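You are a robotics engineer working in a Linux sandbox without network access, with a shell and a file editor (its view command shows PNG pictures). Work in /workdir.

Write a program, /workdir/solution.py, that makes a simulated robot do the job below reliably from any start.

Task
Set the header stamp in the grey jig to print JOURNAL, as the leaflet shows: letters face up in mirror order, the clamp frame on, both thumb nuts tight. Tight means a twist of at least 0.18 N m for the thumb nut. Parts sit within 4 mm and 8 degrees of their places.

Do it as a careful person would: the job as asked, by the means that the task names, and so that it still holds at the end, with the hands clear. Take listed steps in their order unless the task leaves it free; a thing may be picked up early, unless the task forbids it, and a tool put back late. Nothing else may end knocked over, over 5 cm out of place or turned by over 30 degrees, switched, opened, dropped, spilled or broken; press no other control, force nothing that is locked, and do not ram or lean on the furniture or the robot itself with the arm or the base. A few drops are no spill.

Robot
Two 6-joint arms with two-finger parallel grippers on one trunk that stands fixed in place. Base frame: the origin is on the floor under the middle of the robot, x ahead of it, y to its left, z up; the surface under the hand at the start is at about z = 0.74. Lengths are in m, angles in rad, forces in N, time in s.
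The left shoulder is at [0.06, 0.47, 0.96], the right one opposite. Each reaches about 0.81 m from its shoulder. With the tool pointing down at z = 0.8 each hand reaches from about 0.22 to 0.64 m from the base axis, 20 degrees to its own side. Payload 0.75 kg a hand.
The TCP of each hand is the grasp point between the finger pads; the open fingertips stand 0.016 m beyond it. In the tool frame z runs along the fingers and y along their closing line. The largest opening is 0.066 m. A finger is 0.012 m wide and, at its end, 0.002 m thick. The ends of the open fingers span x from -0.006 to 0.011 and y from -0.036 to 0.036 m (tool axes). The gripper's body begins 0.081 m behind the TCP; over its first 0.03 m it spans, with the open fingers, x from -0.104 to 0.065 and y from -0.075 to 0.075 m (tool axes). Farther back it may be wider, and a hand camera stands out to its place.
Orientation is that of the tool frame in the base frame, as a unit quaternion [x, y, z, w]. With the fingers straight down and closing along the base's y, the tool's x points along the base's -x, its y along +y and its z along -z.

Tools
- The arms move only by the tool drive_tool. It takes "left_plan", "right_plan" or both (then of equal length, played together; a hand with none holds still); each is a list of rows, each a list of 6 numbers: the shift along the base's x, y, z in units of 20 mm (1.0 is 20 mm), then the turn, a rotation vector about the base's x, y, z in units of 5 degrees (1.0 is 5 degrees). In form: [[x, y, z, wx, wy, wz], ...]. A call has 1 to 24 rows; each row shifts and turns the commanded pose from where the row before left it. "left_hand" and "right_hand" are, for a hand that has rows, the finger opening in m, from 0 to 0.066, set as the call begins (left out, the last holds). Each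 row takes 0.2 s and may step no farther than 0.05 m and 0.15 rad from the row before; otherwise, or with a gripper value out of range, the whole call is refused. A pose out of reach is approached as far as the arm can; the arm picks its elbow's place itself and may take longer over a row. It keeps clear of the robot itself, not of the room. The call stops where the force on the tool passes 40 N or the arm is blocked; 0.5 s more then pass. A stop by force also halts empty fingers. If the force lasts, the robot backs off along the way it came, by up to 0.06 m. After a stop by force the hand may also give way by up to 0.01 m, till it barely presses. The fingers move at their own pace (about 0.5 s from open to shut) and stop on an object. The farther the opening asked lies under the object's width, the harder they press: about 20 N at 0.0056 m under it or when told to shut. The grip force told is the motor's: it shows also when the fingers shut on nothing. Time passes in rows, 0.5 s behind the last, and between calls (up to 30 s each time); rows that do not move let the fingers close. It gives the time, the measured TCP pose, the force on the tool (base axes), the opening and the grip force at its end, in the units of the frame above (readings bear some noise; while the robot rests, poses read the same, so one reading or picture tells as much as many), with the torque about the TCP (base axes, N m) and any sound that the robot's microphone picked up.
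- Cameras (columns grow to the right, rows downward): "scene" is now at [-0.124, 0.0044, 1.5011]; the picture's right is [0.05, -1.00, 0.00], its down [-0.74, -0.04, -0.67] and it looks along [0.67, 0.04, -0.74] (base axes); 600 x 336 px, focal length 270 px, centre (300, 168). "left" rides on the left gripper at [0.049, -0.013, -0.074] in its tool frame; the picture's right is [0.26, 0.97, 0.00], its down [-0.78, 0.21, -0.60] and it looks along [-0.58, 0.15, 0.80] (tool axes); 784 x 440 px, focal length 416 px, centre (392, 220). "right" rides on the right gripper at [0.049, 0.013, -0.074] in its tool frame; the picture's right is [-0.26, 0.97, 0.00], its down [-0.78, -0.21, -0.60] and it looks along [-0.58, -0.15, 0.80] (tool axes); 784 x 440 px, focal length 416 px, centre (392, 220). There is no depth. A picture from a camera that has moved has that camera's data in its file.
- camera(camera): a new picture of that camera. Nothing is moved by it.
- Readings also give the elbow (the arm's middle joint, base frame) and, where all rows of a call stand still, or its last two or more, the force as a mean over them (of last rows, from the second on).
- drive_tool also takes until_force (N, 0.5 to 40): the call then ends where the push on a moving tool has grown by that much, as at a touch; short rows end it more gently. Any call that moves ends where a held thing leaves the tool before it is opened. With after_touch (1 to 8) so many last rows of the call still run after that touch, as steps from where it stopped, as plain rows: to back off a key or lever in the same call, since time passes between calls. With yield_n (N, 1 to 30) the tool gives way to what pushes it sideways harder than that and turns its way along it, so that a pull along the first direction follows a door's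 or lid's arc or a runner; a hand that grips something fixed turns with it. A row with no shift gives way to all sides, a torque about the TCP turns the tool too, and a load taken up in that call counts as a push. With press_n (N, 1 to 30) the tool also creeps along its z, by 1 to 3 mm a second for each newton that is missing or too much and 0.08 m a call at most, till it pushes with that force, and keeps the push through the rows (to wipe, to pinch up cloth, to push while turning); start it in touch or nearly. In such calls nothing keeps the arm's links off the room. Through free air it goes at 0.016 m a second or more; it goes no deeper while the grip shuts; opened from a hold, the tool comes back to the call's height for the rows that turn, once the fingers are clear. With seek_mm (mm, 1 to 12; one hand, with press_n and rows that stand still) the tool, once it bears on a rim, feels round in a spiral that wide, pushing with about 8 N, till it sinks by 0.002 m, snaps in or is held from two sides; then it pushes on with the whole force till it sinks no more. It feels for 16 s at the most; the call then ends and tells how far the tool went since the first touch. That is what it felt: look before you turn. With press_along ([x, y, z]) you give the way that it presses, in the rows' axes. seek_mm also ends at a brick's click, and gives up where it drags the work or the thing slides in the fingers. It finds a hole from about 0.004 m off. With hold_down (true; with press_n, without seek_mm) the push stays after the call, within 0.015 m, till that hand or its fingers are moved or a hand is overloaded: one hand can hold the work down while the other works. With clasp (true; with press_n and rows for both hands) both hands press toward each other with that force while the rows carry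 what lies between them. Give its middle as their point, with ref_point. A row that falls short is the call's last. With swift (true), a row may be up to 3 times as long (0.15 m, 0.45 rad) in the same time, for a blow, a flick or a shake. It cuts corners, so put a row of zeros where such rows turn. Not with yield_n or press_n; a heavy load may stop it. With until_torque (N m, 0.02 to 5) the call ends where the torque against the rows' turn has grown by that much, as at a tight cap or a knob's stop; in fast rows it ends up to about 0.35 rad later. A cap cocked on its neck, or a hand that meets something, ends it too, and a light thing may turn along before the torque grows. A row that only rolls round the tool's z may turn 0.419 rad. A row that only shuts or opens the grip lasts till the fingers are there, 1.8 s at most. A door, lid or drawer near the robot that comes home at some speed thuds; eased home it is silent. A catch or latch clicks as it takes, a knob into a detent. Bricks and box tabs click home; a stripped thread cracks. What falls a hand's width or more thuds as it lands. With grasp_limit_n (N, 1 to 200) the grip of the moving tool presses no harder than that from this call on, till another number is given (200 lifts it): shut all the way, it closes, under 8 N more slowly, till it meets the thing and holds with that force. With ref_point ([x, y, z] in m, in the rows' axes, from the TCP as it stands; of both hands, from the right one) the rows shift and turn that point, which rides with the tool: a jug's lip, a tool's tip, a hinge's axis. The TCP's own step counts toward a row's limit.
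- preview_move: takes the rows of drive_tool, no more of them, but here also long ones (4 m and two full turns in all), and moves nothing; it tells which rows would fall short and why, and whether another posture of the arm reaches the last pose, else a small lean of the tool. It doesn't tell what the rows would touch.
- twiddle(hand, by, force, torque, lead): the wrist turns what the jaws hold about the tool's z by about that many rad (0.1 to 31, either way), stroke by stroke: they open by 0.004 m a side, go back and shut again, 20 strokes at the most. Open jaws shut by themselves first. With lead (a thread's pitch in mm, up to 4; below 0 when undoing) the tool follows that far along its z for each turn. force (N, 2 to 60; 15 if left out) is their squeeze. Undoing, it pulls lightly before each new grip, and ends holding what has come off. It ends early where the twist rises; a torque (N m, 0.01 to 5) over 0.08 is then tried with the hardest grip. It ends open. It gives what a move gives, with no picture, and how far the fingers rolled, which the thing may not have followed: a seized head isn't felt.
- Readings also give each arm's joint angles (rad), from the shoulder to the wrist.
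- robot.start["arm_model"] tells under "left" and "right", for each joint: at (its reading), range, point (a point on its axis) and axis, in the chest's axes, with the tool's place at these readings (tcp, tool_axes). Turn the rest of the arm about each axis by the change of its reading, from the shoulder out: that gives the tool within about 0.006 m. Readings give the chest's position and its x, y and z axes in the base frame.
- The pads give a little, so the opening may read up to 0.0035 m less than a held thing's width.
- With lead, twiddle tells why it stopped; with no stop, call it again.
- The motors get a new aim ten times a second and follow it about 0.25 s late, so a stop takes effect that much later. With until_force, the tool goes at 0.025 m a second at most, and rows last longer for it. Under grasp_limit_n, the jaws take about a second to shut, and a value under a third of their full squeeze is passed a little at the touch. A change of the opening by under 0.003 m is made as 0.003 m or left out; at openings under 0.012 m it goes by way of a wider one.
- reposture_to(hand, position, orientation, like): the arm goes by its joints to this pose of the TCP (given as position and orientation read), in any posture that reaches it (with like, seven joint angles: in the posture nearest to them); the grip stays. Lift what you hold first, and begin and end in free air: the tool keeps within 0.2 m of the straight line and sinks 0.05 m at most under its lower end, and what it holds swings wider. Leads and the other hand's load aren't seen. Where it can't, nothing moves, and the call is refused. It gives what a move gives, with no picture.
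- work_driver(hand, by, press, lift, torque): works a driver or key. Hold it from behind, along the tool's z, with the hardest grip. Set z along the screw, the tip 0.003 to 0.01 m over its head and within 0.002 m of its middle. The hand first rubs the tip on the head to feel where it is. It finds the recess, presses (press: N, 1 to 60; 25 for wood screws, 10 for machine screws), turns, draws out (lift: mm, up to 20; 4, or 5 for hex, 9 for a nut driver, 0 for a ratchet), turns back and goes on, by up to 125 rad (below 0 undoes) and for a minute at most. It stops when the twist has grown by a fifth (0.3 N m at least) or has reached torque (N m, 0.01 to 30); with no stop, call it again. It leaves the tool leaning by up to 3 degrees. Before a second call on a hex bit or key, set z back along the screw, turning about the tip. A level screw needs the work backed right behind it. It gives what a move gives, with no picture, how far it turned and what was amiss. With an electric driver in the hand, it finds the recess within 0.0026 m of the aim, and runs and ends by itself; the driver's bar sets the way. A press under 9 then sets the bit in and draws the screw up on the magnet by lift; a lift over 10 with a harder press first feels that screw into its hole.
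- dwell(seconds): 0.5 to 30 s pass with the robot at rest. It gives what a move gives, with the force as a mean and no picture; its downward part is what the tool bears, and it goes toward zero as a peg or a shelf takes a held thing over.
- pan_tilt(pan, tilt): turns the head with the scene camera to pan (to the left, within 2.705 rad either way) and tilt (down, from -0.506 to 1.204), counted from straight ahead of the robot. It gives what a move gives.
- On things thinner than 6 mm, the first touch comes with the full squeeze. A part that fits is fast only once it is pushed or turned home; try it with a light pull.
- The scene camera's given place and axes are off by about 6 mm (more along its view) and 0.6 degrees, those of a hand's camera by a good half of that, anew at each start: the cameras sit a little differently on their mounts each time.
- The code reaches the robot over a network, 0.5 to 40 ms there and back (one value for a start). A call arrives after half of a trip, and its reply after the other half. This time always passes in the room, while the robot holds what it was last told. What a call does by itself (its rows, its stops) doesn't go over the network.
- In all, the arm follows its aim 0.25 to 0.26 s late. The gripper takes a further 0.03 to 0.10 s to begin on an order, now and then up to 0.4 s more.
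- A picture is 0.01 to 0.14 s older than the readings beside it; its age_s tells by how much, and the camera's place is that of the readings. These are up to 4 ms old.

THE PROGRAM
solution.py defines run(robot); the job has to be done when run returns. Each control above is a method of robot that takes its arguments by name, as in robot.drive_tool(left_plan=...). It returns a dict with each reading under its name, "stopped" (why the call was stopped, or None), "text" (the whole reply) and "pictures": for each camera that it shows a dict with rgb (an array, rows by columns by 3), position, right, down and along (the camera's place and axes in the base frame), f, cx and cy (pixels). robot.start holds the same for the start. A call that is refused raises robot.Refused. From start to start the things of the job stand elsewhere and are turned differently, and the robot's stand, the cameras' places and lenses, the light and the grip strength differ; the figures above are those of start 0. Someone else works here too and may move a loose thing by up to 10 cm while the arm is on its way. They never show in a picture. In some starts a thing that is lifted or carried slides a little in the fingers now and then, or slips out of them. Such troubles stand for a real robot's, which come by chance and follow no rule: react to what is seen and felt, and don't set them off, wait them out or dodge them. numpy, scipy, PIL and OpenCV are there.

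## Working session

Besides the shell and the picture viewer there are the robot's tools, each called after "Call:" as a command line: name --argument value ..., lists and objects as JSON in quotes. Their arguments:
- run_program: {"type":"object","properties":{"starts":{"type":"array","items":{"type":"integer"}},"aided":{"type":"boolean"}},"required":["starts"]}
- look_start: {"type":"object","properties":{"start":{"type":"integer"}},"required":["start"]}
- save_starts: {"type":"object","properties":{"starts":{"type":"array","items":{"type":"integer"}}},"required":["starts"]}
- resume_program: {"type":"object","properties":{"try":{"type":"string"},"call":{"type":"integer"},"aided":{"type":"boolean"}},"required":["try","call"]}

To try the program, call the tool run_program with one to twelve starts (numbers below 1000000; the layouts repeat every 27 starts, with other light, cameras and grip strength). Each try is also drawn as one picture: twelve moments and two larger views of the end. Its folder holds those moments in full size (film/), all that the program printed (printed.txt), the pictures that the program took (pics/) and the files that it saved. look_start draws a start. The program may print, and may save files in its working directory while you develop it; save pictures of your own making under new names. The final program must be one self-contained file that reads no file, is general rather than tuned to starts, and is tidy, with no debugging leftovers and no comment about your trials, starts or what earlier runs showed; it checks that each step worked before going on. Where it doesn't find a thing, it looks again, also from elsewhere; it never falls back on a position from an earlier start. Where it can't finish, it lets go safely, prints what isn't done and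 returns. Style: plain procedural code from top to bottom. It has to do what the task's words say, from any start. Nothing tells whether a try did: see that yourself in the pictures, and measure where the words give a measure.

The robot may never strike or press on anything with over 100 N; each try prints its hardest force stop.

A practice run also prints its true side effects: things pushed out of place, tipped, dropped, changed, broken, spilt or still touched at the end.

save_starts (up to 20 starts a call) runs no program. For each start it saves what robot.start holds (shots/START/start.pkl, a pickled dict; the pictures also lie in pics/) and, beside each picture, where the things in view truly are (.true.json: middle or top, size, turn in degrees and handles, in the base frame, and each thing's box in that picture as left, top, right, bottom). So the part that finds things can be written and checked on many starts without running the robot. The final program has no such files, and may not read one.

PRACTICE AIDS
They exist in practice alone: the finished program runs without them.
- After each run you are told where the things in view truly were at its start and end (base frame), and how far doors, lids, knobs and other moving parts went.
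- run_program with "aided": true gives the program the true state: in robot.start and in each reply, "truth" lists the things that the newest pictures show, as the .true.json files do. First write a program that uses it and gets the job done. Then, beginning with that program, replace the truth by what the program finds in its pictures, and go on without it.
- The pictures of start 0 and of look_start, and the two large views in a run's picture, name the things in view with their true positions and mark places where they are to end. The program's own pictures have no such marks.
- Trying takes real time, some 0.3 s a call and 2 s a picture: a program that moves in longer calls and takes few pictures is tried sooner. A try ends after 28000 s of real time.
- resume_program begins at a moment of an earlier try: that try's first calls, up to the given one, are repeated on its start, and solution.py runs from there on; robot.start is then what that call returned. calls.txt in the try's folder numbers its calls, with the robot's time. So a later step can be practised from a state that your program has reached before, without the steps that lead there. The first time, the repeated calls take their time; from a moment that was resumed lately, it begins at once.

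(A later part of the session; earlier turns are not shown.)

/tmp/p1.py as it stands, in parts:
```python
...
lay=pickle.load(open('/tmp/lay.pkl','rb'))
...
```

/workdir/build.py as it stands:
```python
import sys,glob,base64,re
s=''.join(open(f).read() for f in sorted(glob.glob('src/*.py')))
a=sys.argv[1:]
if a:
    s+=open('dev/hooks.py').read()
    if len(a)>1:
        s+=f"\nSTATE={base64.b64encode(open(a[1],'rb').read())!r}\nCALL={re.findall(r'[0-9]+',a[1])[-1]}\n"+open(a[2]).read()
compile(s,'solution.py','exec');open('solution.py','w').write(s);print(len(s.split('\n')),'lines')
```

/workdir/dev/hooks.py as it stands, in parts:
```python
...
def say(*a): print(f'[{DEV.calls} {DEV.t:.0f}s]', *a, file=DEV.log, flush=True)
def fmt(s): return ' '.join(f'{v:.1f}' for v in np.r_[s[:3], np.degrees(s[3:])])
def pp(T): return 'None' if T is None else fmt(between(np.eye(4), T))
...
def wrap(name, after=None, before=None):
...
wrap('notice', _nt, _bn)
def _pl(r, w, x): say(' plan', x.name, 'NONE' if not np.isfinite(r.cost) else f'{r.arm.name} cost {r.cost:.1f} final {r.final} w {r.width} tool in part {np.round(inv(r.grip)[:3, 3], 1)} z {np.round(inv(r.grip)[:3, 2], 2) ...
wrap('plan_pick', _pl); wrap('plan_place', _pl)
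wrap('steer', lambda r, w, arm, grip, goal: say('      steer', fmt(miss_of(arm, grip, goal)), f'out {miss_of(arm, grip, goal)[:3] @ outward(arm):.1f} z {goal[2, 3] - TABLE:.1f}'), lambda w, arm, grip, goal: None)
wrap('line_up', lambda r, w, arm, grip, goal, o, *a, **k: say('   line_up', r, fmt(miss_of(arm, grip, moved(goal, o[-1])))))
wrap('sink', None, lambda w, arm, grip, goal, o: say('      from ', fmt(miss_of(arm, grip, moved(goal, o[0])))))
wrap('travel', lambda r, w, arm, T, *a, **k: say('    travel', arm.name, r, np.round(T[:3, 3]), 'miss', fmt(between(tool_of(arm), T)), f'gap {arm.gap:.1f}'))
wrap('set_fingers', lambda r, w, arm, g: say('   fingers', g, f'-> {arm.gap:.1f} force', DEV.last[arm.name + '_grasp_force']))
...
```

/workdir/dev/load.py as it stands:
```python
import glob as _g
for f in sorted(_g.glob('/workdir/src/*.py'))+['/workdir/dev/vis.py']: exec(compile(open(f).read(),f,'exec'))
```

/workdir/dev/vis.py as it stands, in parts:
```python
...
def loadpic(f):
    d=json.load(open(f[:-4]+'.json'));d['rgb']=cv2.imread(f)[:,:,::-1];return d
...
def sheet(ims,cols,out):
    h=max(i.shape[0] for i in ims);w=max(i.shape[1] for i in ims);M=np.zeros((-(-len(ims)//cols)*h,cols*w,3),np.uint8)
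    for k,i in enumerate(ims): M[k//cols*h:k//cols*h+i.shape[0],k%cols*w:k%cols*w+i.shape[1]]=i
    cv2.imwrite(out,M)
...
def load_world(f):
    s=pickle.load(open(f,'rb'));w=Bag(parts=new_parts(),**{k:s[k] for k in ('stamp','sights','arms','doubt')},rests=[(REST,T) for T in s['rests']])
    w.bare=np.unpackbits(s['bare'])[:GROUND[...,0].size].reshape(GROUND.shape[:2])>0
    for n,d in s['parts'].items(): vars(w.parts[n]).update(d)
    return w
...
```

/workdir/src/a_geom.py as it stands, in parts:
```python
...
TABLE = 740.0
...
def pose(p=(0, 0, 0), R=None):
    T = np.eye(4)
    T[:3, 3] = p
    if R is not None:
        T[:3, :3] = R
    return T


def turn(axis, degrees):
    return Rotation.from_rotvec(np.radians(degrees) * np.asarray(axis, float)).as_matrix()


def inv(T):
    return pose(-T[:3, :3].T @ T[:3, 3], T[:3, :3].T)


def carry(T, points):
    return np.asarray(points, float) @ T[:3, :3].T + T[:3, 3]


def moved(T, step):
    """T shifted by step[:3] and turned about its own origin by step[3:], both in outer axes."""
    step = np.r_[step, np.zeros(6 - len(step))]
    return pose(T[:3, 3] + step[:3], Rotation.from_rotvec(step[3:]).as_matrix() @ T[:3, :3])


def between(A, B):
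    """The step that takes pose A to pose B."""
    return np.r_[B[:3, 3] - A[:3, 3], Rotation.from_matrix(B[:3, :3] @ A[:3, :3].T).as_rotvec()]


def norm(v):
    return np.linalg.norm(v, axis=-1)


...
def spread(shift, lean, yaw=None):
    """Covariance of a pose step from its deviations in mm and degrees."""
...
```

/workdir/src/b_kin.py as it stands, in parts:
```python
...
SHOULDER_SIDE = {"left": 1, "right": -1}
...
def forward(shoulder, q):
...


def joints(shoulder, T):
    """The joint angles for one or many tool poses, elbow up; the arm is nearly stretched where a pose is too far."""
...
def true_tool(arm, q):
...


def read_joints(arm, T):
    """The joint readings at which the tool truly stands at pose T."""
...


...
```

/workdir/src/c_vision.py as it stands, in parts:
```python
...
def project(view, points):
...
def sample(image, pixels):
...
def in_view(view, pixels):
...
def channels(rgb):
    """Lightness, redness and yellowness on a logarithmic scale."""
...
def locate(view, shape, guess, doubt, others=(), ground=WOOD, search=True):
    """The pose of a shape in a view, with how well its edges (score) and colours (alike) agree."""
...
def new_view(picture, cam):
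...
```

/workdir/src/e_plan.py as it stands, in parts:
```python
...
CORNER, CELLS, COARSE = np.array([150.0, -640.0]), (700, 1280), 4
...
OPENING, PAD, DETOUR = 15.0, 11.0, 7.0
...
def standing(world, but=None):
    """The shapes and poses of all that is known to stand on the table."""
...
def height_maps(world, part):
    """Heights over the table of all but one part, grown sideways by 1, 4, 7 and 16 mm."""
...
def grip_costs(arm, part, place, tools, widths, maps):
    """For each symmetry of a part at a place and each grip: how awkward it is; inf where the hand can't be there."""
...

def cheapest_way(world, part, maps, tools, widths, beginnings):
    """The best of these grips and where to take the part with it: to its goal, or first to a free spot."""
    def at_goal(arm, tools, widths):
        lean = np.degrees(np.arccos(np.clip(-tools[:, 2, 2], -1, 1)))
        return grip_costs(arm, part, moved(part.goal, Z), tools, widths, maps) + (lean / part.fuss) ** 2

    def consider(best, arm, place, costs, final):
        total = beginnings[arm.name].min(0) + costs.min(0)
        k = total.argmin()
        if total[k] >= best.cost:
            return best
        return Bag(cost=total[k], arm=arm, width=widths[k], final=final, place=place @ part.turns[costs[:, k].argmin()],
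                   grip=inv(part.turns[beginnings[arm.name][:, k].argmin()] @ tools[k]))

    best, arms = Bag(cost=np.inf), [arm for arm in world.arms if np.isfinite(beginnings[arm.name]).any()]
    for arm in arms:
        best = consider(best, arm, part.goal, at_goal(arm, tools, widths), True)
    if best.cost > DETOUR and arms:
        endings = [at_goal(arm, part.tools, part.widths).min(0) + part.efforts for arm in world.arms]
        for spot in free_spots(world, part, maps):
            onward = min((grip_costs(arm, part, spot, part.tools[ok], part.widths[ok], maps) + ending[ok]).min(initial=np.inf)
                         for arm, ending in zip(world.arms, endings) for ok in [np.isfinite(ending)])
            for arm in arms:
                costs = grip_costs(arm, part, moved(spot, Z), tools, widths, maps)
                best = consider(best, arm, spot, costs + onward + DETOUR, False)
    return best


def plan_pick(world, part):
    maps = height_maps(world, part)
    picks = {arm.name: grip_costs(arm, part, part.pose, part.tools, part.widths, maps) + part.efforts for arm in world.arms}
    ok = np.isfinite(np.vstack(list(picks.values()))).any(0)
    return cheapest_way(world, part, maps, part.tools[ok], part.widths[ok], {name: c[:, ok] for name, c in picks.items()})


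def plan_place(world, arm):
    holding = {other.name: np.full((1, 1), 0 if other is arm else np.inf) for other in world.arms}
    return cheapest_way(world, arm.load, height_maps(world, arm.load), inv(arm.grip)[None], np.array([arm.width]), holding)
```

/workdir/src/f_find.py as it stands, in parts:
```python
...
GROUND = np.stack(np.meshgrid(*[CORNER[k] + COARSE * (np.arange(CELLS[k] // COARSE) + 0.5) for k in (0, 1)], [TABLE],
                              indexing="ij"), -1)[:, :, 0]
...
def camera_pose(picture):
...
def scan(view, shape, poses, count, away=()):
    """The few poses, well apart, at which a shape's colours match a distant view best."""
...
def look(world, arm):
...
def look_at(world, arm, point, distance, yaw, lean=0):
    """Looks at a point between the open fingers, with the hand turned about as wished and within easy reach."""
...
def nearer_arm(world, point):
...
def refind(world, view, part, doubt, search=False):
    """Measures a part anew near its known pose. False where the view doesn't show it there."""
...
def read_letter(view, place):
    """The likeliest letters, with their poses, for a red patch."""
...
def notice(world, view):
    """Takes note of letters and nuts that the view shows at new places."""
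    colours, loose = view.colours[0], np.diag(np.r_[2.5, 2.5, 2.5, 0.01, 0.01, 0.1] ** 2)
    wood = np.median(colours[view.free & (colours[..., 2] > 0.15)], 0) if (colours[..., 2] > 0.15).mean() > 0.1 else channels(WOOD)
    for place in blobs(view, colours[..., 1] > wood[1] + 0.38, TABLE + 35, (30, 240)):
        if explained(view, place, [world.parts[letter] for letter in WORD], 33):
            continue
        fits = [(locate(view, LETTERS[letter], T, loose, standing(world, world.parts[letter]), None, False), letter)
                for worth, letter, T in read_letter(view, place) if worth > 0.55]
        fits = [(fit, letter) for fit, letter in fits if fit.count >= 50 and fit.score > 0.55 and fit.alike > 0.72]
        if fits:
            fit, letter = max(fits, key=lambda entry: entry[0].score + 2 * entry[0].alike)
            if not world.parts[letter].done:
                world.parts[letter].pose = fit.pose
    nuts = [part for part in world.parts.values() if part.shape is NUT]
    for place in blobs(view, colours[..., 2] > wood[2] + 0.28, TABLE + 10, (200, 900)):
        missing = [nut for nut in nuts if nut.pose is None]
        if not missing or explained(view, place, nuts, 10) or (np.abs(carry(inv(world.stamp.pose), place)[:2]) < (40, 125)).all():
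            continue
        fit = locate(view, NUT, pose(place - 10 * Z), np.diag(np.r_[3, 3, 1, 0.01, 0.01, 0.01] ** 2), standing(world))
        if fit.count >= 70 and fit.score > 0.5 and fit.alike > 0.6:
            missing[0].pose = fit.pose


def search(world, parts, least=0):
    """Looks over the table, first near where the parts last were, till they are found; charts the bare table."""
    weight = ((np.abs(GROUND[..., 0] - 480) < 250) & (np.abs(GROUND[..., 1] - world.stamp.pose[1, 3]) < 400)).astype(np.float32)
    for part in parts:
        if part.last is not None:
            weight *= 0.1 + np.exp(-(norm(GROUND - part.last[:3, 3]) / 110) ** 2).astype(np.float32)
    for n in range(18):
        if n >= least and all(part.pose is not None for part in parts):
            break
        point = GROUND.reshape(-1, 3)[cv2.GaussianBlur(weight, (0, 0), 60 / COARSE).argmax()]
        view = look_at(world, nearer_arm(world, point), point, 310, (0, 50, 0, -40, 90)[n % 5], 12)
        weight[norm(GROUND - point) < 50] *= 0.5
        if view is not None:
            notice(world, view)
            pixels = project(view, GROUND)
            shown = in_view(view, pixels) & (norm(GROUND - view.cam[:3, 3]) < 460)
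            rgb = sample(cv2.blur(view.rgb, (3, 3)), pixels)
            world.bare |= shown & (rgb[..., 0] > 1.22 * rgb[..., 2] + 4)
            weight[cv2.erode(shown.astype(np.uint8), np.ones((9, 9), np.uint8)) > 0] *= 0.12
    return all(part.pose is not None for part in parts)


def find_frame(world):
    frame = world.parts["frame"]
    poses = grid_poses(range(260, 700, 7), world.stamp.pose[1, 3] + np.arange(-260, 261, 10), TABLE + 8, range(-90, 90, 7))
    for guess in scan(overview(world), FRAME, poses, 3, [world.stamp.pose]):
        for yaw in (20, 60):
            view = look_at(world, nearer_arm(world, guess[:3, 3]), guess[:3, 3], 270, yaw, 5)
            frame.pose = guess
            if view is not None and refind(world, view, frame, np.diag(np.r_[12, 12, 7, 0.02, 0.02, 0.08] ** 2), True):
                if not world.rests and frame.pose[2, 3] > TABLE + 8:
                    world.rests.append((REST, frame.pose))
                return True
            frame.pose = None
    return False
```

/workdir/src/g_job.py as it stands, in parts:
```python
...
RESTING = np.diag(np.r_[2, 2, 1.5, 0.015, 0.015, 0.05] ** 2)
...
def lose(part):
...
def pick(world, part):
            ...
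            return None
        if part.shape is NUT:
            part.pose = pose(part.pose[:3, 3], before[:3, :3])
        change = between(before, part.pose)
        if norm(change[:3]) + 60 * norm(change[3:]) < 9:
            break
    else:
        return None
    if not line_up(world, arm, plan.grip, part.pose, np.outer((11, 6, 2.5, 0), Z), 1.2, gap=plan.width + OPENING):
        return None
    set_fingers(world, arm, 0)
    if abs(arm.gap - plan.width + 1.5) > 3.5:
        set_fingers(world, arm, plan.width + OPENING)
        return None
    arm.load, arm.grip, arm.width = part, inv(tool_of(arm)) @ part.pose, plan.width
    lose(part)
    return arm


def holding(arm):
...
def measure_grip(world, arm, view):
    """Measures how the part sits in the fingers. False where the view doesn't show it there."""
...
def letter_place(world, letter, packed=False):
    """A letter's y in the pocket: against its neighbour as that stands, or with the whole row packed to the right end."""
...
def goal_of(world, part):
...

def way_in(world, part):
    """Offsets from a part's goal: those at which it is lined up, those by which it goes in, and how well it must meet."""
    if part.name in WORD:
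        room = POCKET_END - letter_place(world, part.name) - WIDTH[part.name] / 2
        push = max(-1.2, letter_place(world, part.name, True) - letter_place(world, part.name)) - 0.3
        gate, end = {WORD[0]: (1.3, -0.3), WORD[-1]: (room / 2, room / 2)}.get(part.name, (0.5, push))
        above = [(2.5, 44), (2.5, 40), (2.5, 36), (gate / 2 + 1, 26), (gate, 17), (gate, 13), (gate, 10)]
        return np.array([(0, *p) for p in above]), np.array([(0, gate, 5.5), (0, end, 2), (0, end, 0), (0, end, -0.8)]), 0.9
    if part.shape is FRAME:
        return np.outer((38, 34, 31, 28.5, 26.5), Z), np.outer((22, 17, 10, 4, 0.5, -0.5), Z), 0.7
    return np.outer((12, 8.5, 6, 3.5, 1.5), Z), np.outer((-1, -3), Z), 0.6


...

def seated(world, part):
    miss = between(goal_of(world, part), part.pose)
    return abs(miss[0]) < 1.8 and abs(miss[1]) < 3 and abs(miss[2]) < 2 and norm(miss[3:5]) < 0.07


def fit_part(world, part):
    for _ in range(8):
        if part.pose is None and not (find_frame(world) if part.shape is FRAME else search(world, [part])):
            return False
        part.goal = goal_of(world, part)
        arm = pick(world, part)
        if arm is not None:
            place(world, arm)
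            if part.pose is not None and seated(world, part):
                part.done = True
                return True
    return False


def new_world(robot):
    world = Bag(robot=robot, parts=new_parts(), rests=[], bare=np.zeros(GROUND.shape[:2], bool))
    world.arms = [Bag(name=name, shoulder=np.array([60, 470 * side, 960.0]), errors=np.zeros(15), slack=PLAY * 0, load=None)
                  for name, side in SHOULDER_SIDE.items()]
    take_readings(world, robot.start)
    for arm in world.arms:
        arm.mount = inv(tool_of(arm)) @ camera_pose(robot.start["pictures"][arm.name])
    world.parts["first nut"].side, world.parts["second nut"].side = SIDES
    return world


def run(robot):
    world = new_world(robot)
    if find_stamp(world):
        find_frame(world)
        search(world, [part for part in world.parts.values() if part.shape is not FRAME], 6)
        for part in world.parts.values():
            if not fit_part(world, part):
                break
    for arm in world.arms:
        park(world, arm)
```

```bash
cd /workdir && cat > src/d_arms.py <<'E'


# ---------------------------------------------------------------- moving the soft arms
# A joint rests behind its aim, by gravity and against the way it last turned. So every exact move ends alike,
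# coming down from above, and what it misses by is taken off the next aim.

DOWN = turn(Y, 180)
SINKING = np.array([-0.004, -0.006, -0.003, 0, 0, 0])
RISING = np.array([0.006, -0.034, -0.014, 0, 0, 0])
WIDE, CLEAR = 66.0, TABLE + 80
HAND_ENDS = np.array([[x, y, z] for x, half, z in ((-6, 35, 16), (6, 35, 16), (65, 30, -61), (65, 60, -81), (-104, 45, -81),
                                                   (-70, 75, -81), (40, 75, -81)) for y in (-half, half)], float)


def take_readings(world, reply):
    for arm in world.arms:
        turned = Rotation.from_quat(reply[arm.name + "_orientation"]).as_matrix()
        arm.q = joints(arm.shoulder, pose(1000 * np.array(reply[arm.name + "_position"]), turned))
        arm.gap = 1000 * reply[arm.name + "_finger_gap"]


def tool_of(arm):
    return true_tool(arm, arm.q)


def reset_aim(arm):
    arm.aim = forward(arm.shoulder, arm.q + SINKING)


def rows_for(step):
    return max(norm(step[:3]) / 49, norm(step[3:]) / 0.147)


def drive(world, arm, steps, gap=None):
    """Moves the arm's aim by these steps. False where the robot stopped the move."""
    rows = []
    for step in steps:
        count = int(rows_for(step)) + 1
        rows += [(np.r_[step[:3] / 20, np.degrees(step[3:]) / 5] / count).tolist()] * count
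        arm.aim = moved(arm.aim, step)
    fingers = {} if gap is None else {arm.name + "_hand": min(gap, WIDE) / 1000}
    for first in range(0, len(rows), 24):
        reply = world.robot.drive_tool(**{arm.name + "_plan": rows[first:first + 24]}, **(fingers if first == 0 else {}))
        take_readings(world, reply)
        if reply["stopped"]:
            reset_aim(arm)
            return False
    return True


def follow(world, arm, path, gap=None):
    """Aims the arm at these joint angles in turn."""
    aims = [arm.aim] + [forward(arm.shoulder, q) for q in path]
    return drive(world, arm, [between(a, b) for a, b in zip(aims, aims[1:])], gap)


def set_fingers(world, arm, gap):
    drive(world, arm, [np.zeros(6)], gap)


def lowest(arm, tool):
    ends = HAND_ENDS if arm.load is None else np.vstack([HAND_ENDS, carry(arm.grip, arm.load.shape.points)])
    return carry(tool, ends)[:, 2].min()


def aloft(arm, tool):
    return moved(tool, max(0.0, CLEAR - lowest(arm, tool)) * Z)


def drawn_back(tool):
    """Where the hand may turn without coming near what stands at the back of the table."""
    return moved(tool, min(0.0, 570 - tool[0, 3]) * X)


def lift_path(arm, height):
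    rises = [rise for rise in (2, 12, 32) if rise < height - 2] + [height]
    return [read_joints(arm, moved(tool_of(arm), rise * Z)) + RISING for rise in rises]


def last_stretch(arm, tool):
    leads = ((14, RISING), (11, RISING * [1, 0.5, 1, 0, 0, 0]), (7, SINKING), (3, SINKING), (0, SINKING))
    return [read_joints(arm, moved(tool, rise * Z)) + lead for rise, lead in leads]


def learn_miss(arm, tool, gain):
    """Allows in further aims for what the hand has missed this pose by, but not for being held up. Gives the miss."""
    miss = between(tool, tool_of(arm))
    lesson = between(forward(arm.shoulder, read_joints(arm, tool)), forward(arm.shoulder, arm.q))
    arm.aim = moved(arm.aim, gain * lesson * [1, 1, 1, 0.7, 0.7, 0.7])
    return miss


def travel(world, arm, tool, gap=None):
    """Goes up, over all that stands on the table, and from above to a true pose of the tool."""
    now, above = tool_of(arm), aloft(arm, moved(tool, 14 * Z))
    path = lift_path(arm, aloft(arm, now)[2, 3] - now[2, 3])
    if norm(between(now, tool)[3:]) > 0.3 or norm((tool - now)[:2, 3]) > 60:
        a, b = read_joints(arm, drawn_back(aloft(arm, now))), read_joints(arm, drawn_back(above))
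        fine = [read_joints(arm, aloft(arm, drawn_back(true_tool(arm, q)))) + RISING for q in np.linspace(a, b, 150)]
        for q, onward in zip(fine, fine[1:]):
            if rows_for(between(forward(arm.shoulder, path[-1]), forward(arm.shoulder, onward))) > 0.98:
                path.append(q)
    if above[2, 3] > tool[2, 3] + 16:
        path.append(read_joints(arm, above) + RISING)
    arrived = follow(world, arm, path + last_stretch(arm, tool), gap)
    if arrived:
        learn_miss(arm, tool, 0.9)
    return arrived


def park(world, arm):
    place = pose((300, 0.85 * arm.shoulder[1], 980), DOWN)
    if norm(between(tool_of(arm), place)[:3]) > 45:
        travel(world, arm, place)


def line_up(world, arm, grip, goal, tolerance, length=0.0, gap=None):
    """Comes down, anew if need be, till the pose `grip` (in the tool's axes) meets its goal; length weighs the yaw."""
    tool = goal @ inv(grip)
    for attempt in range(6):
        rise = lift_path(arm, 2) if tool_of(arm)[2, 3] < tool[2, 3] + 8 else []
        if not follow(world, arm, rise + last_stretch(arm, tool), gap if attempt == 0 else None):
            return False
        miss = between(goal, tool_of(arm) @ grip)
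        if miss[2] > 6:
            return False
        learn_miss(arm, tool, 0.6)
        if norm(miss[:2]) + length * abs(miss[5]) < tolerance * (1 + 0.15 * attempt) and abs(miss[2]) < 2.5:
            return True
    return False


def sink(world, arm, grip, goal):
    """Goes on down to the goal. Gives the height over it at which the pose `grip` stays."""
    now = tool_of(arm) @ grip
    count = int(max(0.0, now[2, 3] - goal[2, 3]) / 4.5) + 1
    heights = np.linspace(now[2, 3] - goal[2, 3], 0, count + 1)[1:]
    follow(world, arm, [read_joints(arm, moved(goal, height * Z) @ inv(grip)) + SINKING for height in heights])
    return (tool_of(arm) @ grip)[2, 3] - goal[2, 3]
E
python3 - <<'E'
import re
p='/workdir/src/f_find.py';s=open(p).read()
s=s.replace("if fit.count >= 50 and fit.score > 0.55 and fit.alike > 0.72]","if fit.count >= 50 and fit.alike > 0.6 and fit.score + fit.alike > 1.36]")
s=s.replace("for worth, letter, T in read_letter(view, place) if worth > 0.55]","for worth, letter, T in read_letter(view, place) if worth > 0.5]")
a=s.index("def search(");b=s.index("def find_frame")
s=s[:a]+'''def chart(world, view, reach):
    """Marks the bare table that a view shows within reach of its camera. Gives where it shows the table at all."""
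    pixels = project(view, GROUND)
    shown = in_view(view, pixels) & (norm(GROUND - view.cam[:3, 3]) < reach)
    rgb = sample(cv2.blur(view.rgb, (3, 3)), pixels)
    world.bare |= shown & (rgb[..., 0] > 1.22 * rgb[..., 2] + 4)
    return shown


def survey(world):
    """The head's view, set right by the stamp, and how much the table's places stand out in it."""
    scene = overview(world)
    fit = locate(scene, STAMP, world.stamp.pose, spread(8, 0.05), standing(world)[1:])
    scene.cam = moved(scene.cam, between(fit.pose, world.stamp.pose)[:3])
    chart(world, scene, 1200)
    plain = channels(cv2.medianBlur(scene.rgb.astype(np.uint8), 13))
    contrast = np.clip(norm(cv2.GaussianBlur(channels(scene.rgb) - plain, (0, 0), 0.8)) * 12 - 1, 0, 1)
    return scene, sample(cv2.dilate(contrast, np.ones((3, 3), np.uint8)), project(scene, GROUND + 10 * Z))


def search(world, parts, views):
    """Looks closely at what stands out on the table, first near where the parts last were, till they are found."""
    scene, weight = survey(world)
    for shape, T in standing(world) + world.rests:
        weight[(np.abs(carry(inv(T), GROUND)[..., :2]) < np.abs(shape.solids[0][1][:2]).clip(15) + 15).all(-1)] *= 0.1
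    weight = (weight + 0.01) * ((np.abs(GROUND[..., 0] - 480) < 235) & (np.abs(GROUND[..., 1] - world.stamp.pose[1, 3]) < 400))
    for part in parts:
        if part.pose is None and part.last is not None:
            weight *= 0.2 + np.exp(-(norm(GROUND - part.last[:3, 3]) / 120) ** 2)
    side = 0
    for n in range(views):
        if all(part.pose is not None for part in parts):
            break
        blurred = cv2.GaussianBlur(weight, (0, 0), 30 / COARSE) * np.where(side * GROUND[..., 1] > 0, 4, 1)
        point = GROUND.reshape(-1, 3)[blurred.argmax()]
        arm = nearer_arm(world, point)
        view, side = look_at(world, arm, point, 260, (20, 60, -20, 90)[n % 4], 12), SHOULDER_SIDE[arm.name]
        weight[norm(GROUND - point) < 45] *= 0.4
        if view is not None:
            notice(world, view)
            weight[cv2.erode(chart(world, view, 400).astype(np.uint8), np.ones((11, 11), np.uint8)) > 0] *= 0.05
    return all(part.pose is not None for part in parts)


'''+s[b:]
s=s.replace("for guess in scan(overview(world), FRAME, poses, 3, [world.stamp.pose]):","for guess in scan(survey(world)[0], FRAME, poses, 3, [world.stamp.pose]):")
open(p,'w').write(s)
p='/workdir/src/e_plan.py';s=open(p).read()
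s=s.replace('''def cheapest_way(world, part, maps, tools, widths, beginnings):
    """The best of these grips and where to take the part with it: to its goal, or first to a free spot."""
    def at_goal(arm, tools, widths):
        lean = np.degrees(np.arccos(np.clip(-tools[:, 2, 2], -1, 1)))
        return grip_costs(arm, part, moved(part.goal, Z), tools, widths, maps) + (lean / part.fuss) ** 2
''','''def cheapest_way(world, part, maps, tools, widths, beginnings, leeway, direct=True):
    """The best of these grips and where to take the part with it: to its goal, or first to a free spot."""
    def at_goal(arm, tools, widths):
        lean = np.degrees(np.arccos(np.clip(-tools[:, 2, 2], -1, 1)))
        return grip_costs(arm, part, part.goal @ pose(leeway), tools, widths, maps) + (lean / part.fuss) ** 2
''')
s=s.replace('''    for arm in arms:
        best = consider(best, arm, part.goal,''','''    for arm in arms if direct else ():
        best = consider(best, arm, part.goal,''')
s=s.replace("costs = grip_costs(arm, part, moved(spot, Z), tools, widths, maps)","costs = grip_costs(arm, part, moved(spot, leeway[2] * Z), tools, widths, maps)")
s=s.replace("{name: c[:, ok] for name, c in picks.items()})","{name: c[:, ok] for name, c in picks.items()}, Z)")
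s=s.replace("def plan_place(world, arm):","def plan_place(world, arm, direct):")
s=s.replace("    return cheapest_way(world, arm.load, height_maps(world, arm.load), inv(arm.grip)[None], np.array([arm.width]), holding)",
"    leeway = (0, 2.5 * (arm.load.name in WORD), 3.5)\n    return cheapest_way(world, arm.load, height_maps(world, arm.load), inv(arm.grip)[None], np.array([arm.width]), holding, leeway, direct)")
open(p,'w').write(s)

p='/workdir/src/g_job.py';s=open(p).read()
s=s.replace('''    if not line_up(world, arm, plan.grip, part.pose, np.outer((11, 6, 2.5, 0), Z), 1.2, gap=plan.width + OPENING):
        return None
''','''    if not line_up(world, arm, plan.grip, moved(part.pose, 4 * Z), 1.4, gap=plan.width + OPENING):
        return None
    sink(world, arm, plan.grip, part.pose)
''')
a=s.index("def way_in(");b=s.index("def seated(")
s=s[:a]+'''def insert_letter(world, arm, goal):
    """Lowers the held letter into the pocket beside its neighbour, and slides it against that."""
    letter = arm.load.name
    room = POCKET_END - letter_place(world, letter) - WIDTH[letter] / 2
    aside = min(3.5, room / 2 + 0.6)
    if not (line_up(world, arm, arm.grip, goal @ pose((0, max(aside, 3), 37)), 1.6)
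            and line_up(world, arm, arm.grip, goal @ pose((0, aside, 11)), 0.9)
            and sink(world, arm, arm.grip, goal @ pose((0, aside, -0.5))) < 3.5):
        return False
    if letter != WORD[-1]:
        slack = letter_place(world, letter) - letter_place(world, letter, True)
        sink(world, arm, arm.grip, goal @ pose((0, -slack - 3, -0.5)))
    return True


def insert_frame(world, arm, goal):
    return (line_up(world, arm, arm.grip, moved(goal, 29 * Z), 0.8, 70)
            and all(sink(world, arm, arm.grip, moved(goal, height * Z)) < 3.5 for height in (17, 9, -0.5)))


def screw_nut(world, arm, goal):
    if not line_up(world, arm, arm.grip, moved(goal, 3 * Z), 0.7):
        return False
    sink(world, arm, arm.grip, moved(goal, -4 * Z))
    for _ in range(5):
        reply = world.robot.twiddle(hand=arm.name, by=25, force=15, torque=0.3, lead=1.0)
        take_readings(world, reply)
        reset_aim(arm)
        print(reply["text"], pp(inv(world.stamp.pose) @ tool_of(arm) @ arm.grip))
        look(world, arm)
    return True


def put_down(world, arm, spot):
    line_up(world, arm, arm.grip, moved(spot, 5 * Z), 3)
    return sink(world, arm, arm.grip, moved(spot, -Z)) < 5


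def place(world, arm):
    """Takes the held part to its goal, or else to a free spot or back where it was, and lets go there."""
    part = arm.load
    for attempt in range(7):
        part.goal = goal_of(world, part)
        plan = plan_place(world, arm, attempt < 5)
        if not np.isfinite(plan.cost):
            plan = Bag(final=False, place=part.last)
        if not plan.final:
            height, put = 25, put_down
        else:
            height, put = {LETTERS.get(part.name) is part.shape: (55, insert_letter), part.shape is FRAME: (45, insert_frame),
                           part.shape is NUT: (20, screw_nut)}[True]
        hover = moved(plan.place, height * Z) @ inv(arm.grip)
        travel(world, arm, hover)
        if not holding(arm):
            break
        before, stamp = arm.grip, world.stamp.pose
        seen = measure_grip(world, arm, look(world, arm))
        change = between(before, arm.grip)
        if attempt < 6 and (norm(change[:3]) + 40 * norm(change[3:]) > 6 or not seen and attempt < 1):
            continue
        if put(world, arm, world.stamp.pose @ inv(stamp) @ plan.place) or attempt == 6:
            part.pose, arm.load = tool_of(arm) @ arm.grip, None
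            set_fingers(world, arm, arm.width + OPENING)
            travel(world, arm, hover)
            set_fingers(world, arm, WIDE)
            if not refind(world, look(world, arm), part, RESTING):
                lose(part)
            return
        if not holding(arm):
            break
    part.last, arm.load = tool_of(arm), None
    travel(world, arm, aloft(arm, tool_of(arm)), WIDE)


'''+s[b:]
s=s.replace("search(world, [part]))","search(world, [part], 12))")
s=s.replace("if part.shape is not FRAME], 6)","if part.shape is not FRAME], 9)")
s=s.replace(", slack=PLAY * 0","")
s=s.replace('''        arm.mount = inv(tool_of(arm))''','''        reset_aim(arm)
        arm.mount = inv(tool_of(arm))''')
open(p,'w').write(s)

p='/workdir/dev/hooks.py';s=open(p).read()
a=s.index("wrap('steer'");b=s.index("wrap('travel'")
s=s[:a]+'''wrap('learn_miss', lambda r, arm, T, g: g < .8 and say('      miss', fmt(r)))
wrap('line_up', lambda r, w, arm, grip, goal, *a, **k: say('   line_up', r, fmt(between(goal, tool_of(arm) @ grip)), f'z {goal[2, 3] - TABLE:.1f}'))
wrap('sink', lambda r, w, arm, grip, goal: say('   sink', fmt(between(goal, tool_of(arm) @ grip)), 'in stamp', pp(inv(w.stamp.pose) @ tool_of(arm) @ grip)))
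'''+s[b:]
s=s.replace("def _pl(r, w, x):","def _pl(r, w, x, *a):").replace("'miss', fmt(between(tool_of(arm), T))","'miss', fmt(between(T, tool_of(arm)))")
open(p,'w').write(s)
E
python3 build.py dev && python3 - <<'E'
exec(open('/workdir/dev/load.py').read())
w=load_world('runs/008_start6/state_118.pkl');w.bare[:]=False
for p in w.parts.values():
    if p.name!='frame': p.pose=None
d=loadpic('runs/008_start6/pics/061_scene.png')
overview=lambda w:new_view(d,camera_pose(d))
scene,wt=survey(w);print(fmt(between(camera_pose(d),scene.cam)))
sheet([cv2.cvtColor(cv2.resize((a[::-1,::-1]*255).astype(np.uint8),None,fx=3,fy=3,interpolation=0),8) for a in (wt,w.bare)],1,'v/a.png')
E
```

```text
1351 lines
[ 8.9  11.84 12.42  0.    0.    0.  ]
```

View /workdir/v/a.png

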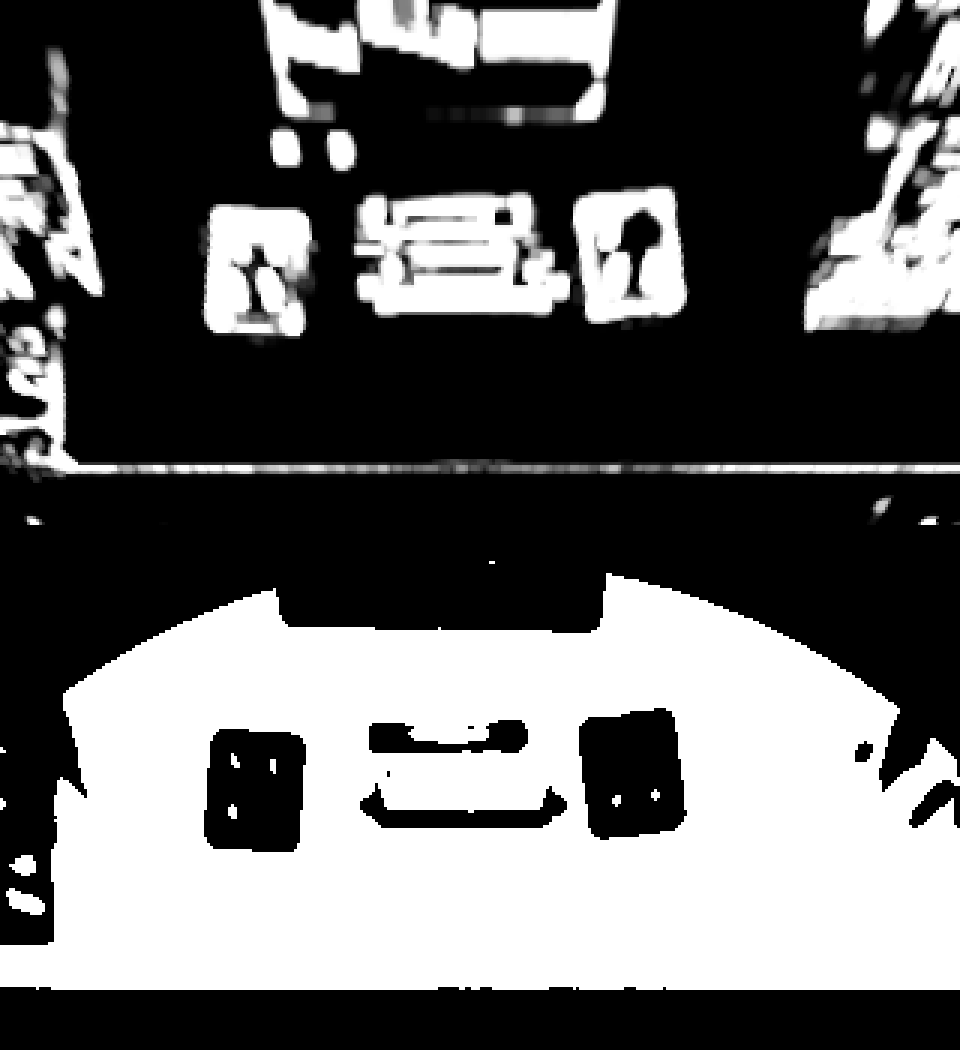

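```bash
cd /workdir; cat /tmp/p1.py; python3 - <<'E'
import pickle,numpy as np
L=pickle.load(open('/tmp/lay.pkl','rb'))
for k,v in (L.items() if isinstance(L,dict) else enumerate(L)):
    print(k,str(v)[:300]);break
E
```

```text
exec(open('dev/load.py').read())
lay=pickle.load(open('/tmp/lay.pkl','rb'))
def mkworld(s):
    w=Bag(parts=new_parts(),rests=[],bare=(GROUND[...,0]>228))
    w.arms=[Bag(name=n,shoulder=np.array([60,470*sd,960.0]),errors=np.zeros(15),slack=PLAY*0,load=None) for n,sd in SHOULDER_SIDE.items()]
    P=lambda t,z:pose((t['centre'][0]*1000,t['centre'][1]*1000,z),turn(Z,t['yaw']+90))
    w.stamp=Bag(pose=pose((515,20,740)));nuts=['first nut','second nut'];ls=[]
    w.parts["first nut"].side, w.parts["second nut"].side = SIDES
    for t in lay[s]:
        if 'stamp block' in t['name']: w.stamp.pose=P(t,740)
        if 'clamp frame' in t['name']: w.parts['frame'].pose=P(t,754);w.rests=[(REST,P(t,754))]
        if 'thumb nut' in t['name'] and nuts: w.parts[nuts.pop(0)].pose=P(t,740)
        if 'tray' in t['name']:
            T=P(t,740);w.bare&=~(np.abs(carry(inv(T),GROUND)[...,:2])<(75,60)).all(-1)
            for n,(x,y) in (dict(J=(-33,-25),A=(-33,25),N=(33,-25),L=(33,25)) if 'teal' in t['name'] else dict(O=(-33,25),R=(-33,-25),U=(33,25))).items(): w.parts[n].pose=T@pose((x,y,4))
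    return w
if __name__=='__main__':
  for s in map(int,sys.argv[1:]):
    w=mkworld(s);out=[];t0=time.time()
    for n,p in w.parts.items():
        p.goal=goal_of(w,p)
        if p.pose is not None:
          txt=n[0]+':'
          for leg in range(3):
            pl=plan_pick(w,p)
            if not np.isfinite(pl.cost): txt+='FAIL';break
            T=p.pose@inv(pl.grip);txt+=f"{pl.arm.name[0]}{pl.cost:.0f}/{np.degrees(np.arccos(-T[2,2])):.0f}"+(f"@{inv(pl.grip)[1,3]+PAD*inv(pl.grip)[1,2]:.0f}" if n=='frame' else '')
            if pl.final: break
            p.pose=pl.place;txt+='>'
          out.append(txt)
        p.pose=p.goal if p.shape is not NUT else moved(p.goal,-12*Z)
    print(s,' '.join(out),f'{time.time()-t0:.0f}s',flush=True)
0 [{'name': 'letter block', 'centre': [0.38, 0.144, 0.76], 'size': [0.012, 0.028, 0.033], 'yaw': -86.0, 'tilt': 0, 'foot_top_z': [0.744, 0.777], 'box': [234, 6, 260, 46]}, {'name': 'letter block', 'centre': [0.395, -0.24, 0.76], 'size': [0.018, 0.028, 0.033], 'yaw': -95.0, 'tilt': 0, 'foot_top_z': [0.
```

Call:
run_program --starts '[6,1]' --aided true

```text
start 6: the program ran to its end; ended at 864 s after 350 calls; force stops 1, the hardest at 40 N; side effects: none; picture: runs/010_start6/film.png
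truly, at the start (base frame, m): letter block middle [0.447, 0.274, 0.76], turned -94.0 degrees; letter block middle [0.466, -0.181, 0.76], turned -83.0 degrees; letter block middle [0.532, -0.173, 0.76], turned -83.0 degrees; letter block middle [0.472, -0.231, 0.76], turned -83.0 degrees; letter block middle [0.513, 0.27, 0.76], turned -94.0 degrees; letter block middle [0.45, 0.324, 0.76], turned -94.0 degrees; letter block middle [0.516, 0.32, 0.76], turned -94.0 degrees; clamp frame middle [0.544, 0.04, 0.758], turned -89.0 degrees; thumb nut middle [0.65, 0.261, 0.746], turned 170.0 degrees; header stamp block middle [0.465, 0.02, 0.772], turned -90.0 degrees; teal type tray middle [0.481, 0.297, 0.745], turned -94.0 degrees; frame rest middle [0.544, 0.04, 0.747], turned -89.0 degrees; blue type tray middle [0.502, -0.202, 0.745], turned -83.0 degrees
truly, at the end (base frame, m): letter block middle [0.468, -0.016, 0.797], turned -98.0 degrees; letter block middle [0.471, 0.001, 0.798], turned -98.0 degrees; letter block middle [0.473, 0.017, 0.798], turned -98.0 degrees; letter block middle [0.475, 0.034, 0.798], turned -98.0 degrees; letter block middle [0.478, 0.051, 0.798], turned -98.0 degrees; letter block middle [0.48, 0.068, 0.798], turned -98.0 degrees; clamp frame middle [0.474, 0.019, 0.793], turned -98.0 degrees; thumb nut middle [0.46, -0.072, 0.807], turned -102.0 degrees; thumb nut middle [0.648, 0.186, 0.746], turned -3.0 degrees; fountain pen cap middle [0.428, -0.47, 0.777], turned -90.0 degrees; fountain pen cap middle [0.428, -0.515, 0.777], turned -90.0 degrees; nib section middle [0.485, -0.47, 0.784], turned 90.0 degrees; fountain pen cap middle [0.428, -0.56, 0.777], turned -90.0 degrees; nib section middle [0.485, -0.515, 0.784],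 turned 90.0 degrees; nib holder middle [0.455, -0.515, 0.767], turned -90.0 degrees; nib section middle [0.485, -0.56, 0.784], turned 90.0 degrees
: 0.0659
left_grasp_force: 0.0
left_joint angles: [0.283, -0.311, 0.0, 2.168, 0.01, 1.316, 0.264]
left_elbow: [0.026, 0.48, 1.264]
right_position: [0.468, -0.0758, 0.8108]
right_orientation: [0.901, 0.432, -0.016, 0.02]
right_ft_force: [-5.4, -5.2, -0.3]
right_wrist_torque: [0.02, -0.08, 0.19]
right_finger_gap: 0.0248
right_grasp_force: 13.7
right_joint angles: [0.778, 0.988, 0.0, 0.801, -0.03, 1.396, 3.03]
right_elbow: [0.2621, -0.2711, 1.0749]
chest position: [-0.0002, -0.0, 0.9601]
chest axes: [[1.0, 0.0, 0.0], [0.0, 1.0, 0.0], [0.0, 0.0, 1.0]]
head pan, tilt: [0.0, 0.902]
fingers rolled: 0.925
strokes: 3
stopped: the arm has no room for the strokes -0.8 -90.5 52.4 0.1 0.6 56.6
t: 681.0
left_position: [0.2963, 0.3994, 0.9796]
left_orientation: [0.008, 1.0, -0.001, -0.017]
left_ft_force: [0.1, -0.5, 0.8]
left_wrist_torque: [0.0, -0.02, -0.01]
left_finger_gap: 0.0659
left_grasp_force: 0.0
left_joint angles: [0.283, -0.311, 0.0, 2.168, 0.01, 1.316, 0.264]
left_elbow: [0.026, 0.48, 1.264]
right_position: [0.4679, -0.0763, 0.8103]
right_orientation: [0.904, 0.427, -0.02, 0.014]
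right_ft_force: [-4.2, -4.9, 0.4]
right_wrist_torque: [0.14, -0.29, 0.16]
right_finger_gap: 0.0246
right_grasp_force: 13.6
right_joint angles: [0.771, 0.99, 0.0, 0.801, -0.012, 1.398, 3.032]
right_elbow: [0.263, -0.2721, 1.0751]
chest position: [-0.0002, -0.0, 0.9601]
chest axes: [[1.0, 0.0, 0.0], [0.0, 1.0, 0.0], [0.0, 0.0, 1.0]]
head pan, tilt: [0.0, 0.902]
fingers rolled: 0.052
strokes: 3
stopped: the arm has no room for the strokes -1.1 -90.8 51.9 0.8 1.0 55.9
t: 777.2
left_position: [0.2963, 0.3994, 0.9796]
left_orientation: [0.008, 1.0, -0.001, -0.017]
left_ft_force: [-0.3, -0.2, 0.1]
left_mean force: [0.06, -0.12, 0.04]
left_wrist_torque: [-0.03, 0.0, 0.03]
left_finger_gap: 0.0659
left_grasp_force: 0.0
left_joint angles: [0.283, -0.311, 0.0, 2.168, 0.01, 1.316, 0.264]
left_elbow: [0.026, 0.48, 1.264]
right_position: [0.4684, -0.0696, 0.7855]
right_orientation: [0.803, 0.596, -0.025, 0.003]
right_ft_force: [3.4, 5.3, 3.6]
right_mean force: [-1.2, 0.42, 3.32]
right_wrist_torque: [-0.19, 0.04, 0.24]
right_finger_gap: 0.0496
right_grasp_force: 13.2
right_joint angles: [0.775, 1.054, 0.0, 0.756, 0.0, 1.381, 2.639]
right_elbow: [0.267, -0.2671, 1.056]
chest position: [-0.0002, -0.0, 0.9601]
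chest axes: [[1.0, 0.0, 0.0001], [0.0, 1.0, 0.0], [-0.0001, 0.0, 1.0]]
head pan, tilt: [0.0, 0.902]
fingers rolled: 3.857
strokes: 5
stopped: the grip shut on nothing -1.0 -84.6 27.2 1.9 1.2 78.5

start 1: the program ran to its end; ended at 616 s after 275 calls; force stops 0; side effects: none; picture: runs/010_start1/film.png
truly, at the start (base frame, m): letter block middle [0.488, 0.257, 0.76], turned -97.0 degrees; letter block middle [0.375, -0.215, 0.76], turned -103.0 degrees; letter block middle [0.439, -0.23, 0.76], turned -103.0 degrees; letter block middle [0.363, -0.264, 0.76], turned -103.0 degrees; letter block middle [0.554, 0.248, 0.76], turned -97.0 degrees; letter block middle [0.495, 0.306, 0.76], turned -97.0 degrees; letter block middle [0.56, 0.298, 0.76], turned -97.0 degrees; clamp frame middle [0.551, 0.005, 0.758], turned -98.0 degrees; thumb nut middle [0.638, -0.131, 0.746], turned 76.0 degrees; teal type tray middle [0.524, 0.277, 0.745], turned -97.0 degrees; header stamp block middle [0.465, 0.02, 0.772], turned -90.0 degrees; blue type tray middle [0.401, -0.247, 0.745], turned -103.0 degrees; frame rest middle [0.551, 0.005, 0.747], turned -98.0 degrees
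truly, at the end (base frame, m): letter block middle [0.466, -0.015, 0.786], turned -90.0 degrees; letter block middle [0.466, 0.018, 0.786], turned -90.0 degrees; letter block middle [0.466, 0.035, 0.786], turned -90.0 degrees; letter block middle [0.466, 0.052, 0.786], turned -90.0 degrees; letter block middle [0.466, 0.07, 0.786], turned -90.0 degrees; clamp frame middle [0.466, 0.021, 0.782], turned -90.0 degrees; thumb nut middle [0.465, -0.072, 0.798], turned 59.0 degrees; thumb nut middle [0.638, -0.131, 0.746], turned 76.0 degrees; fountain pen cap middle [0.428, -0.47, 0.777], turned -90.0 degrees; fountain pen cap middle [0.428, -0.515, 0.777], turned -90.0 degrees; nib section middle [0.485, -0.47, 0.784], turned 90.0 degrees; nib section middle [0.485, -0.515, 0.784], turned 90.0 degrees; fountain pen cap middle [0.428, -0.56, 0.777], turned -90.0 degrees; nib holder middle [0.455, -0.515, 0.767], turned -90.0 degrees; blue type tray middle [0.401, -0.247, 0.745], turned -103.0 degrees; nib section middle [0.485, -0.56, 0.784], turned 90.0 degrees
on: [0.4694, -0.0715, 0.8409]
right_orientation: [-0.488, 0.872, -0.023, -0.033]
right_ft_force: [7.2, 6.6, 1.7]
right_mean force: [7.17, 7.11, 1.38]
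right_wrist_torque: [-0.18, 0.21, 0.01]
right_finger_gap: 0.0
right_grasp_force: 8.0
right_joint angles: [0.782, 1.026, 0.0, 0.627, -0.028, 1.566, -0.239]
right_elbow: [0.2639, -0.2681, 1.0649]
chest position: [-0.0001, 0.0002, 0.9601]
chest axes: [[1.0, 0.0, 0.0], [0.0, 1.0, 0.0], [0.0, 0.0, 1.0]]
head pan, tilt: [0.002, 0.902]
fingers rolled: 0.0
strokes: 0
stopped: the jaws are shut, and hold nothing 2.1 -90.9 85.0 -4.4 0.6 -110.5
t: 548.2
left_position: [0.3036, 0.4052, 0.9788]
left_orientation: [0.047, 0.998, 0.047, 0.012]
left_ft_force: [0.5, 0.5, 0.5]
left_mean force: [-0.05, 0.1, -0.17]
left_wrist_torque: [-0.01, 0.02, 0.0]
left_finger_gap: 0.0659
left_grasp_force: 0.0
left_joint angles: [0.335, -0.311, 0.0, 2.173, -0.099, 1.285, 0.269]
left_elbow: [0.0269, 0.4821, 1.2639]
right_position: [0.4693, -0.0716, 0.8407]
right_orientation: [-0.488, 0.872, -0.023, -0.033]
right_ft_force: [5.5, 5.5, 0.5]
right_mean force: [6.0, 6.05, 1.01]
right_wrist_torque: [-0.14, 0.18, -0.04]
right_finger_gap: 0.0
right_grasp_force: 8.4
right_joint angles: [0.782, 1.026, 0.0, 0.628, -0.028, 1.564, -0.239]
right_elbow: [0.2639, -0.2681, 1.0649]
chest position: [-0.0001, 0.0002, 0.9601]
chest axes: [[1.0, 0.0, 0.0], [0.0, 1.0, 0.0], [0.0, 0.0, 1.0]]
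head pan, tilt: [0.002, 0.902]
fingers rolled: 0.0
strokes: 0
stopped: the jaws are shut, and hold nothing 2.0 -91.1 84.9 -4.4 0.6 -110.5
t: 550.5
left_position: [0.3036, 0.4052, 0.9788]
left_orientation: [0.047, 0.998, 0.047, 0.012]
left_ft_force: [-0.6, 0.1, -0.5]
left_mean force: [-0.2, 0.02, -0.02]
left_wrist_torque: [0.02, -0.02, 0.03]
left_finger_gap: 0.0659
left_grasp_force: 0.0
left_joint angles: [0.335, -0.311, 0.0, 2.173, -0.099, 1.285, 0.269]
left_elbow: [0.0269, 0.4821, 1.2639]
right_position: [0.4693, -0.0717, 0.8405]
right_orientation: [-0.488, 0.872, -0.023, -0.033]
right_ft_force: [4.4, 3.6, 0.5]
right_mean force: [5.01, 5.06, 1.02]
right_wrist_torque: [-0.15, 0.11, -0.03]
right_finger_gap: 0.0
right_grasp_force: 7.8
right_joint angles: [0.782, 1.026, 0.0, 0.628, -0.028, 1.564, -0.239]
right_elbow: [0.2639, -0.2681, 1.0649]
chest position: [-0.0001, 0.0002, 0.9601]
chest axes: [[1.0, 0.0, 0.0], [0.0, 1.0, 0.0], [0.0, 0.0, 1.0]]
head pan, tilt: [0.002, 0.902]
fingers rolled: 0.0
strokes: 0
stopped: the jaws are shut, and hold nothing 2.0 -91.2 84.7 -4.4 0.6 -110.6
```

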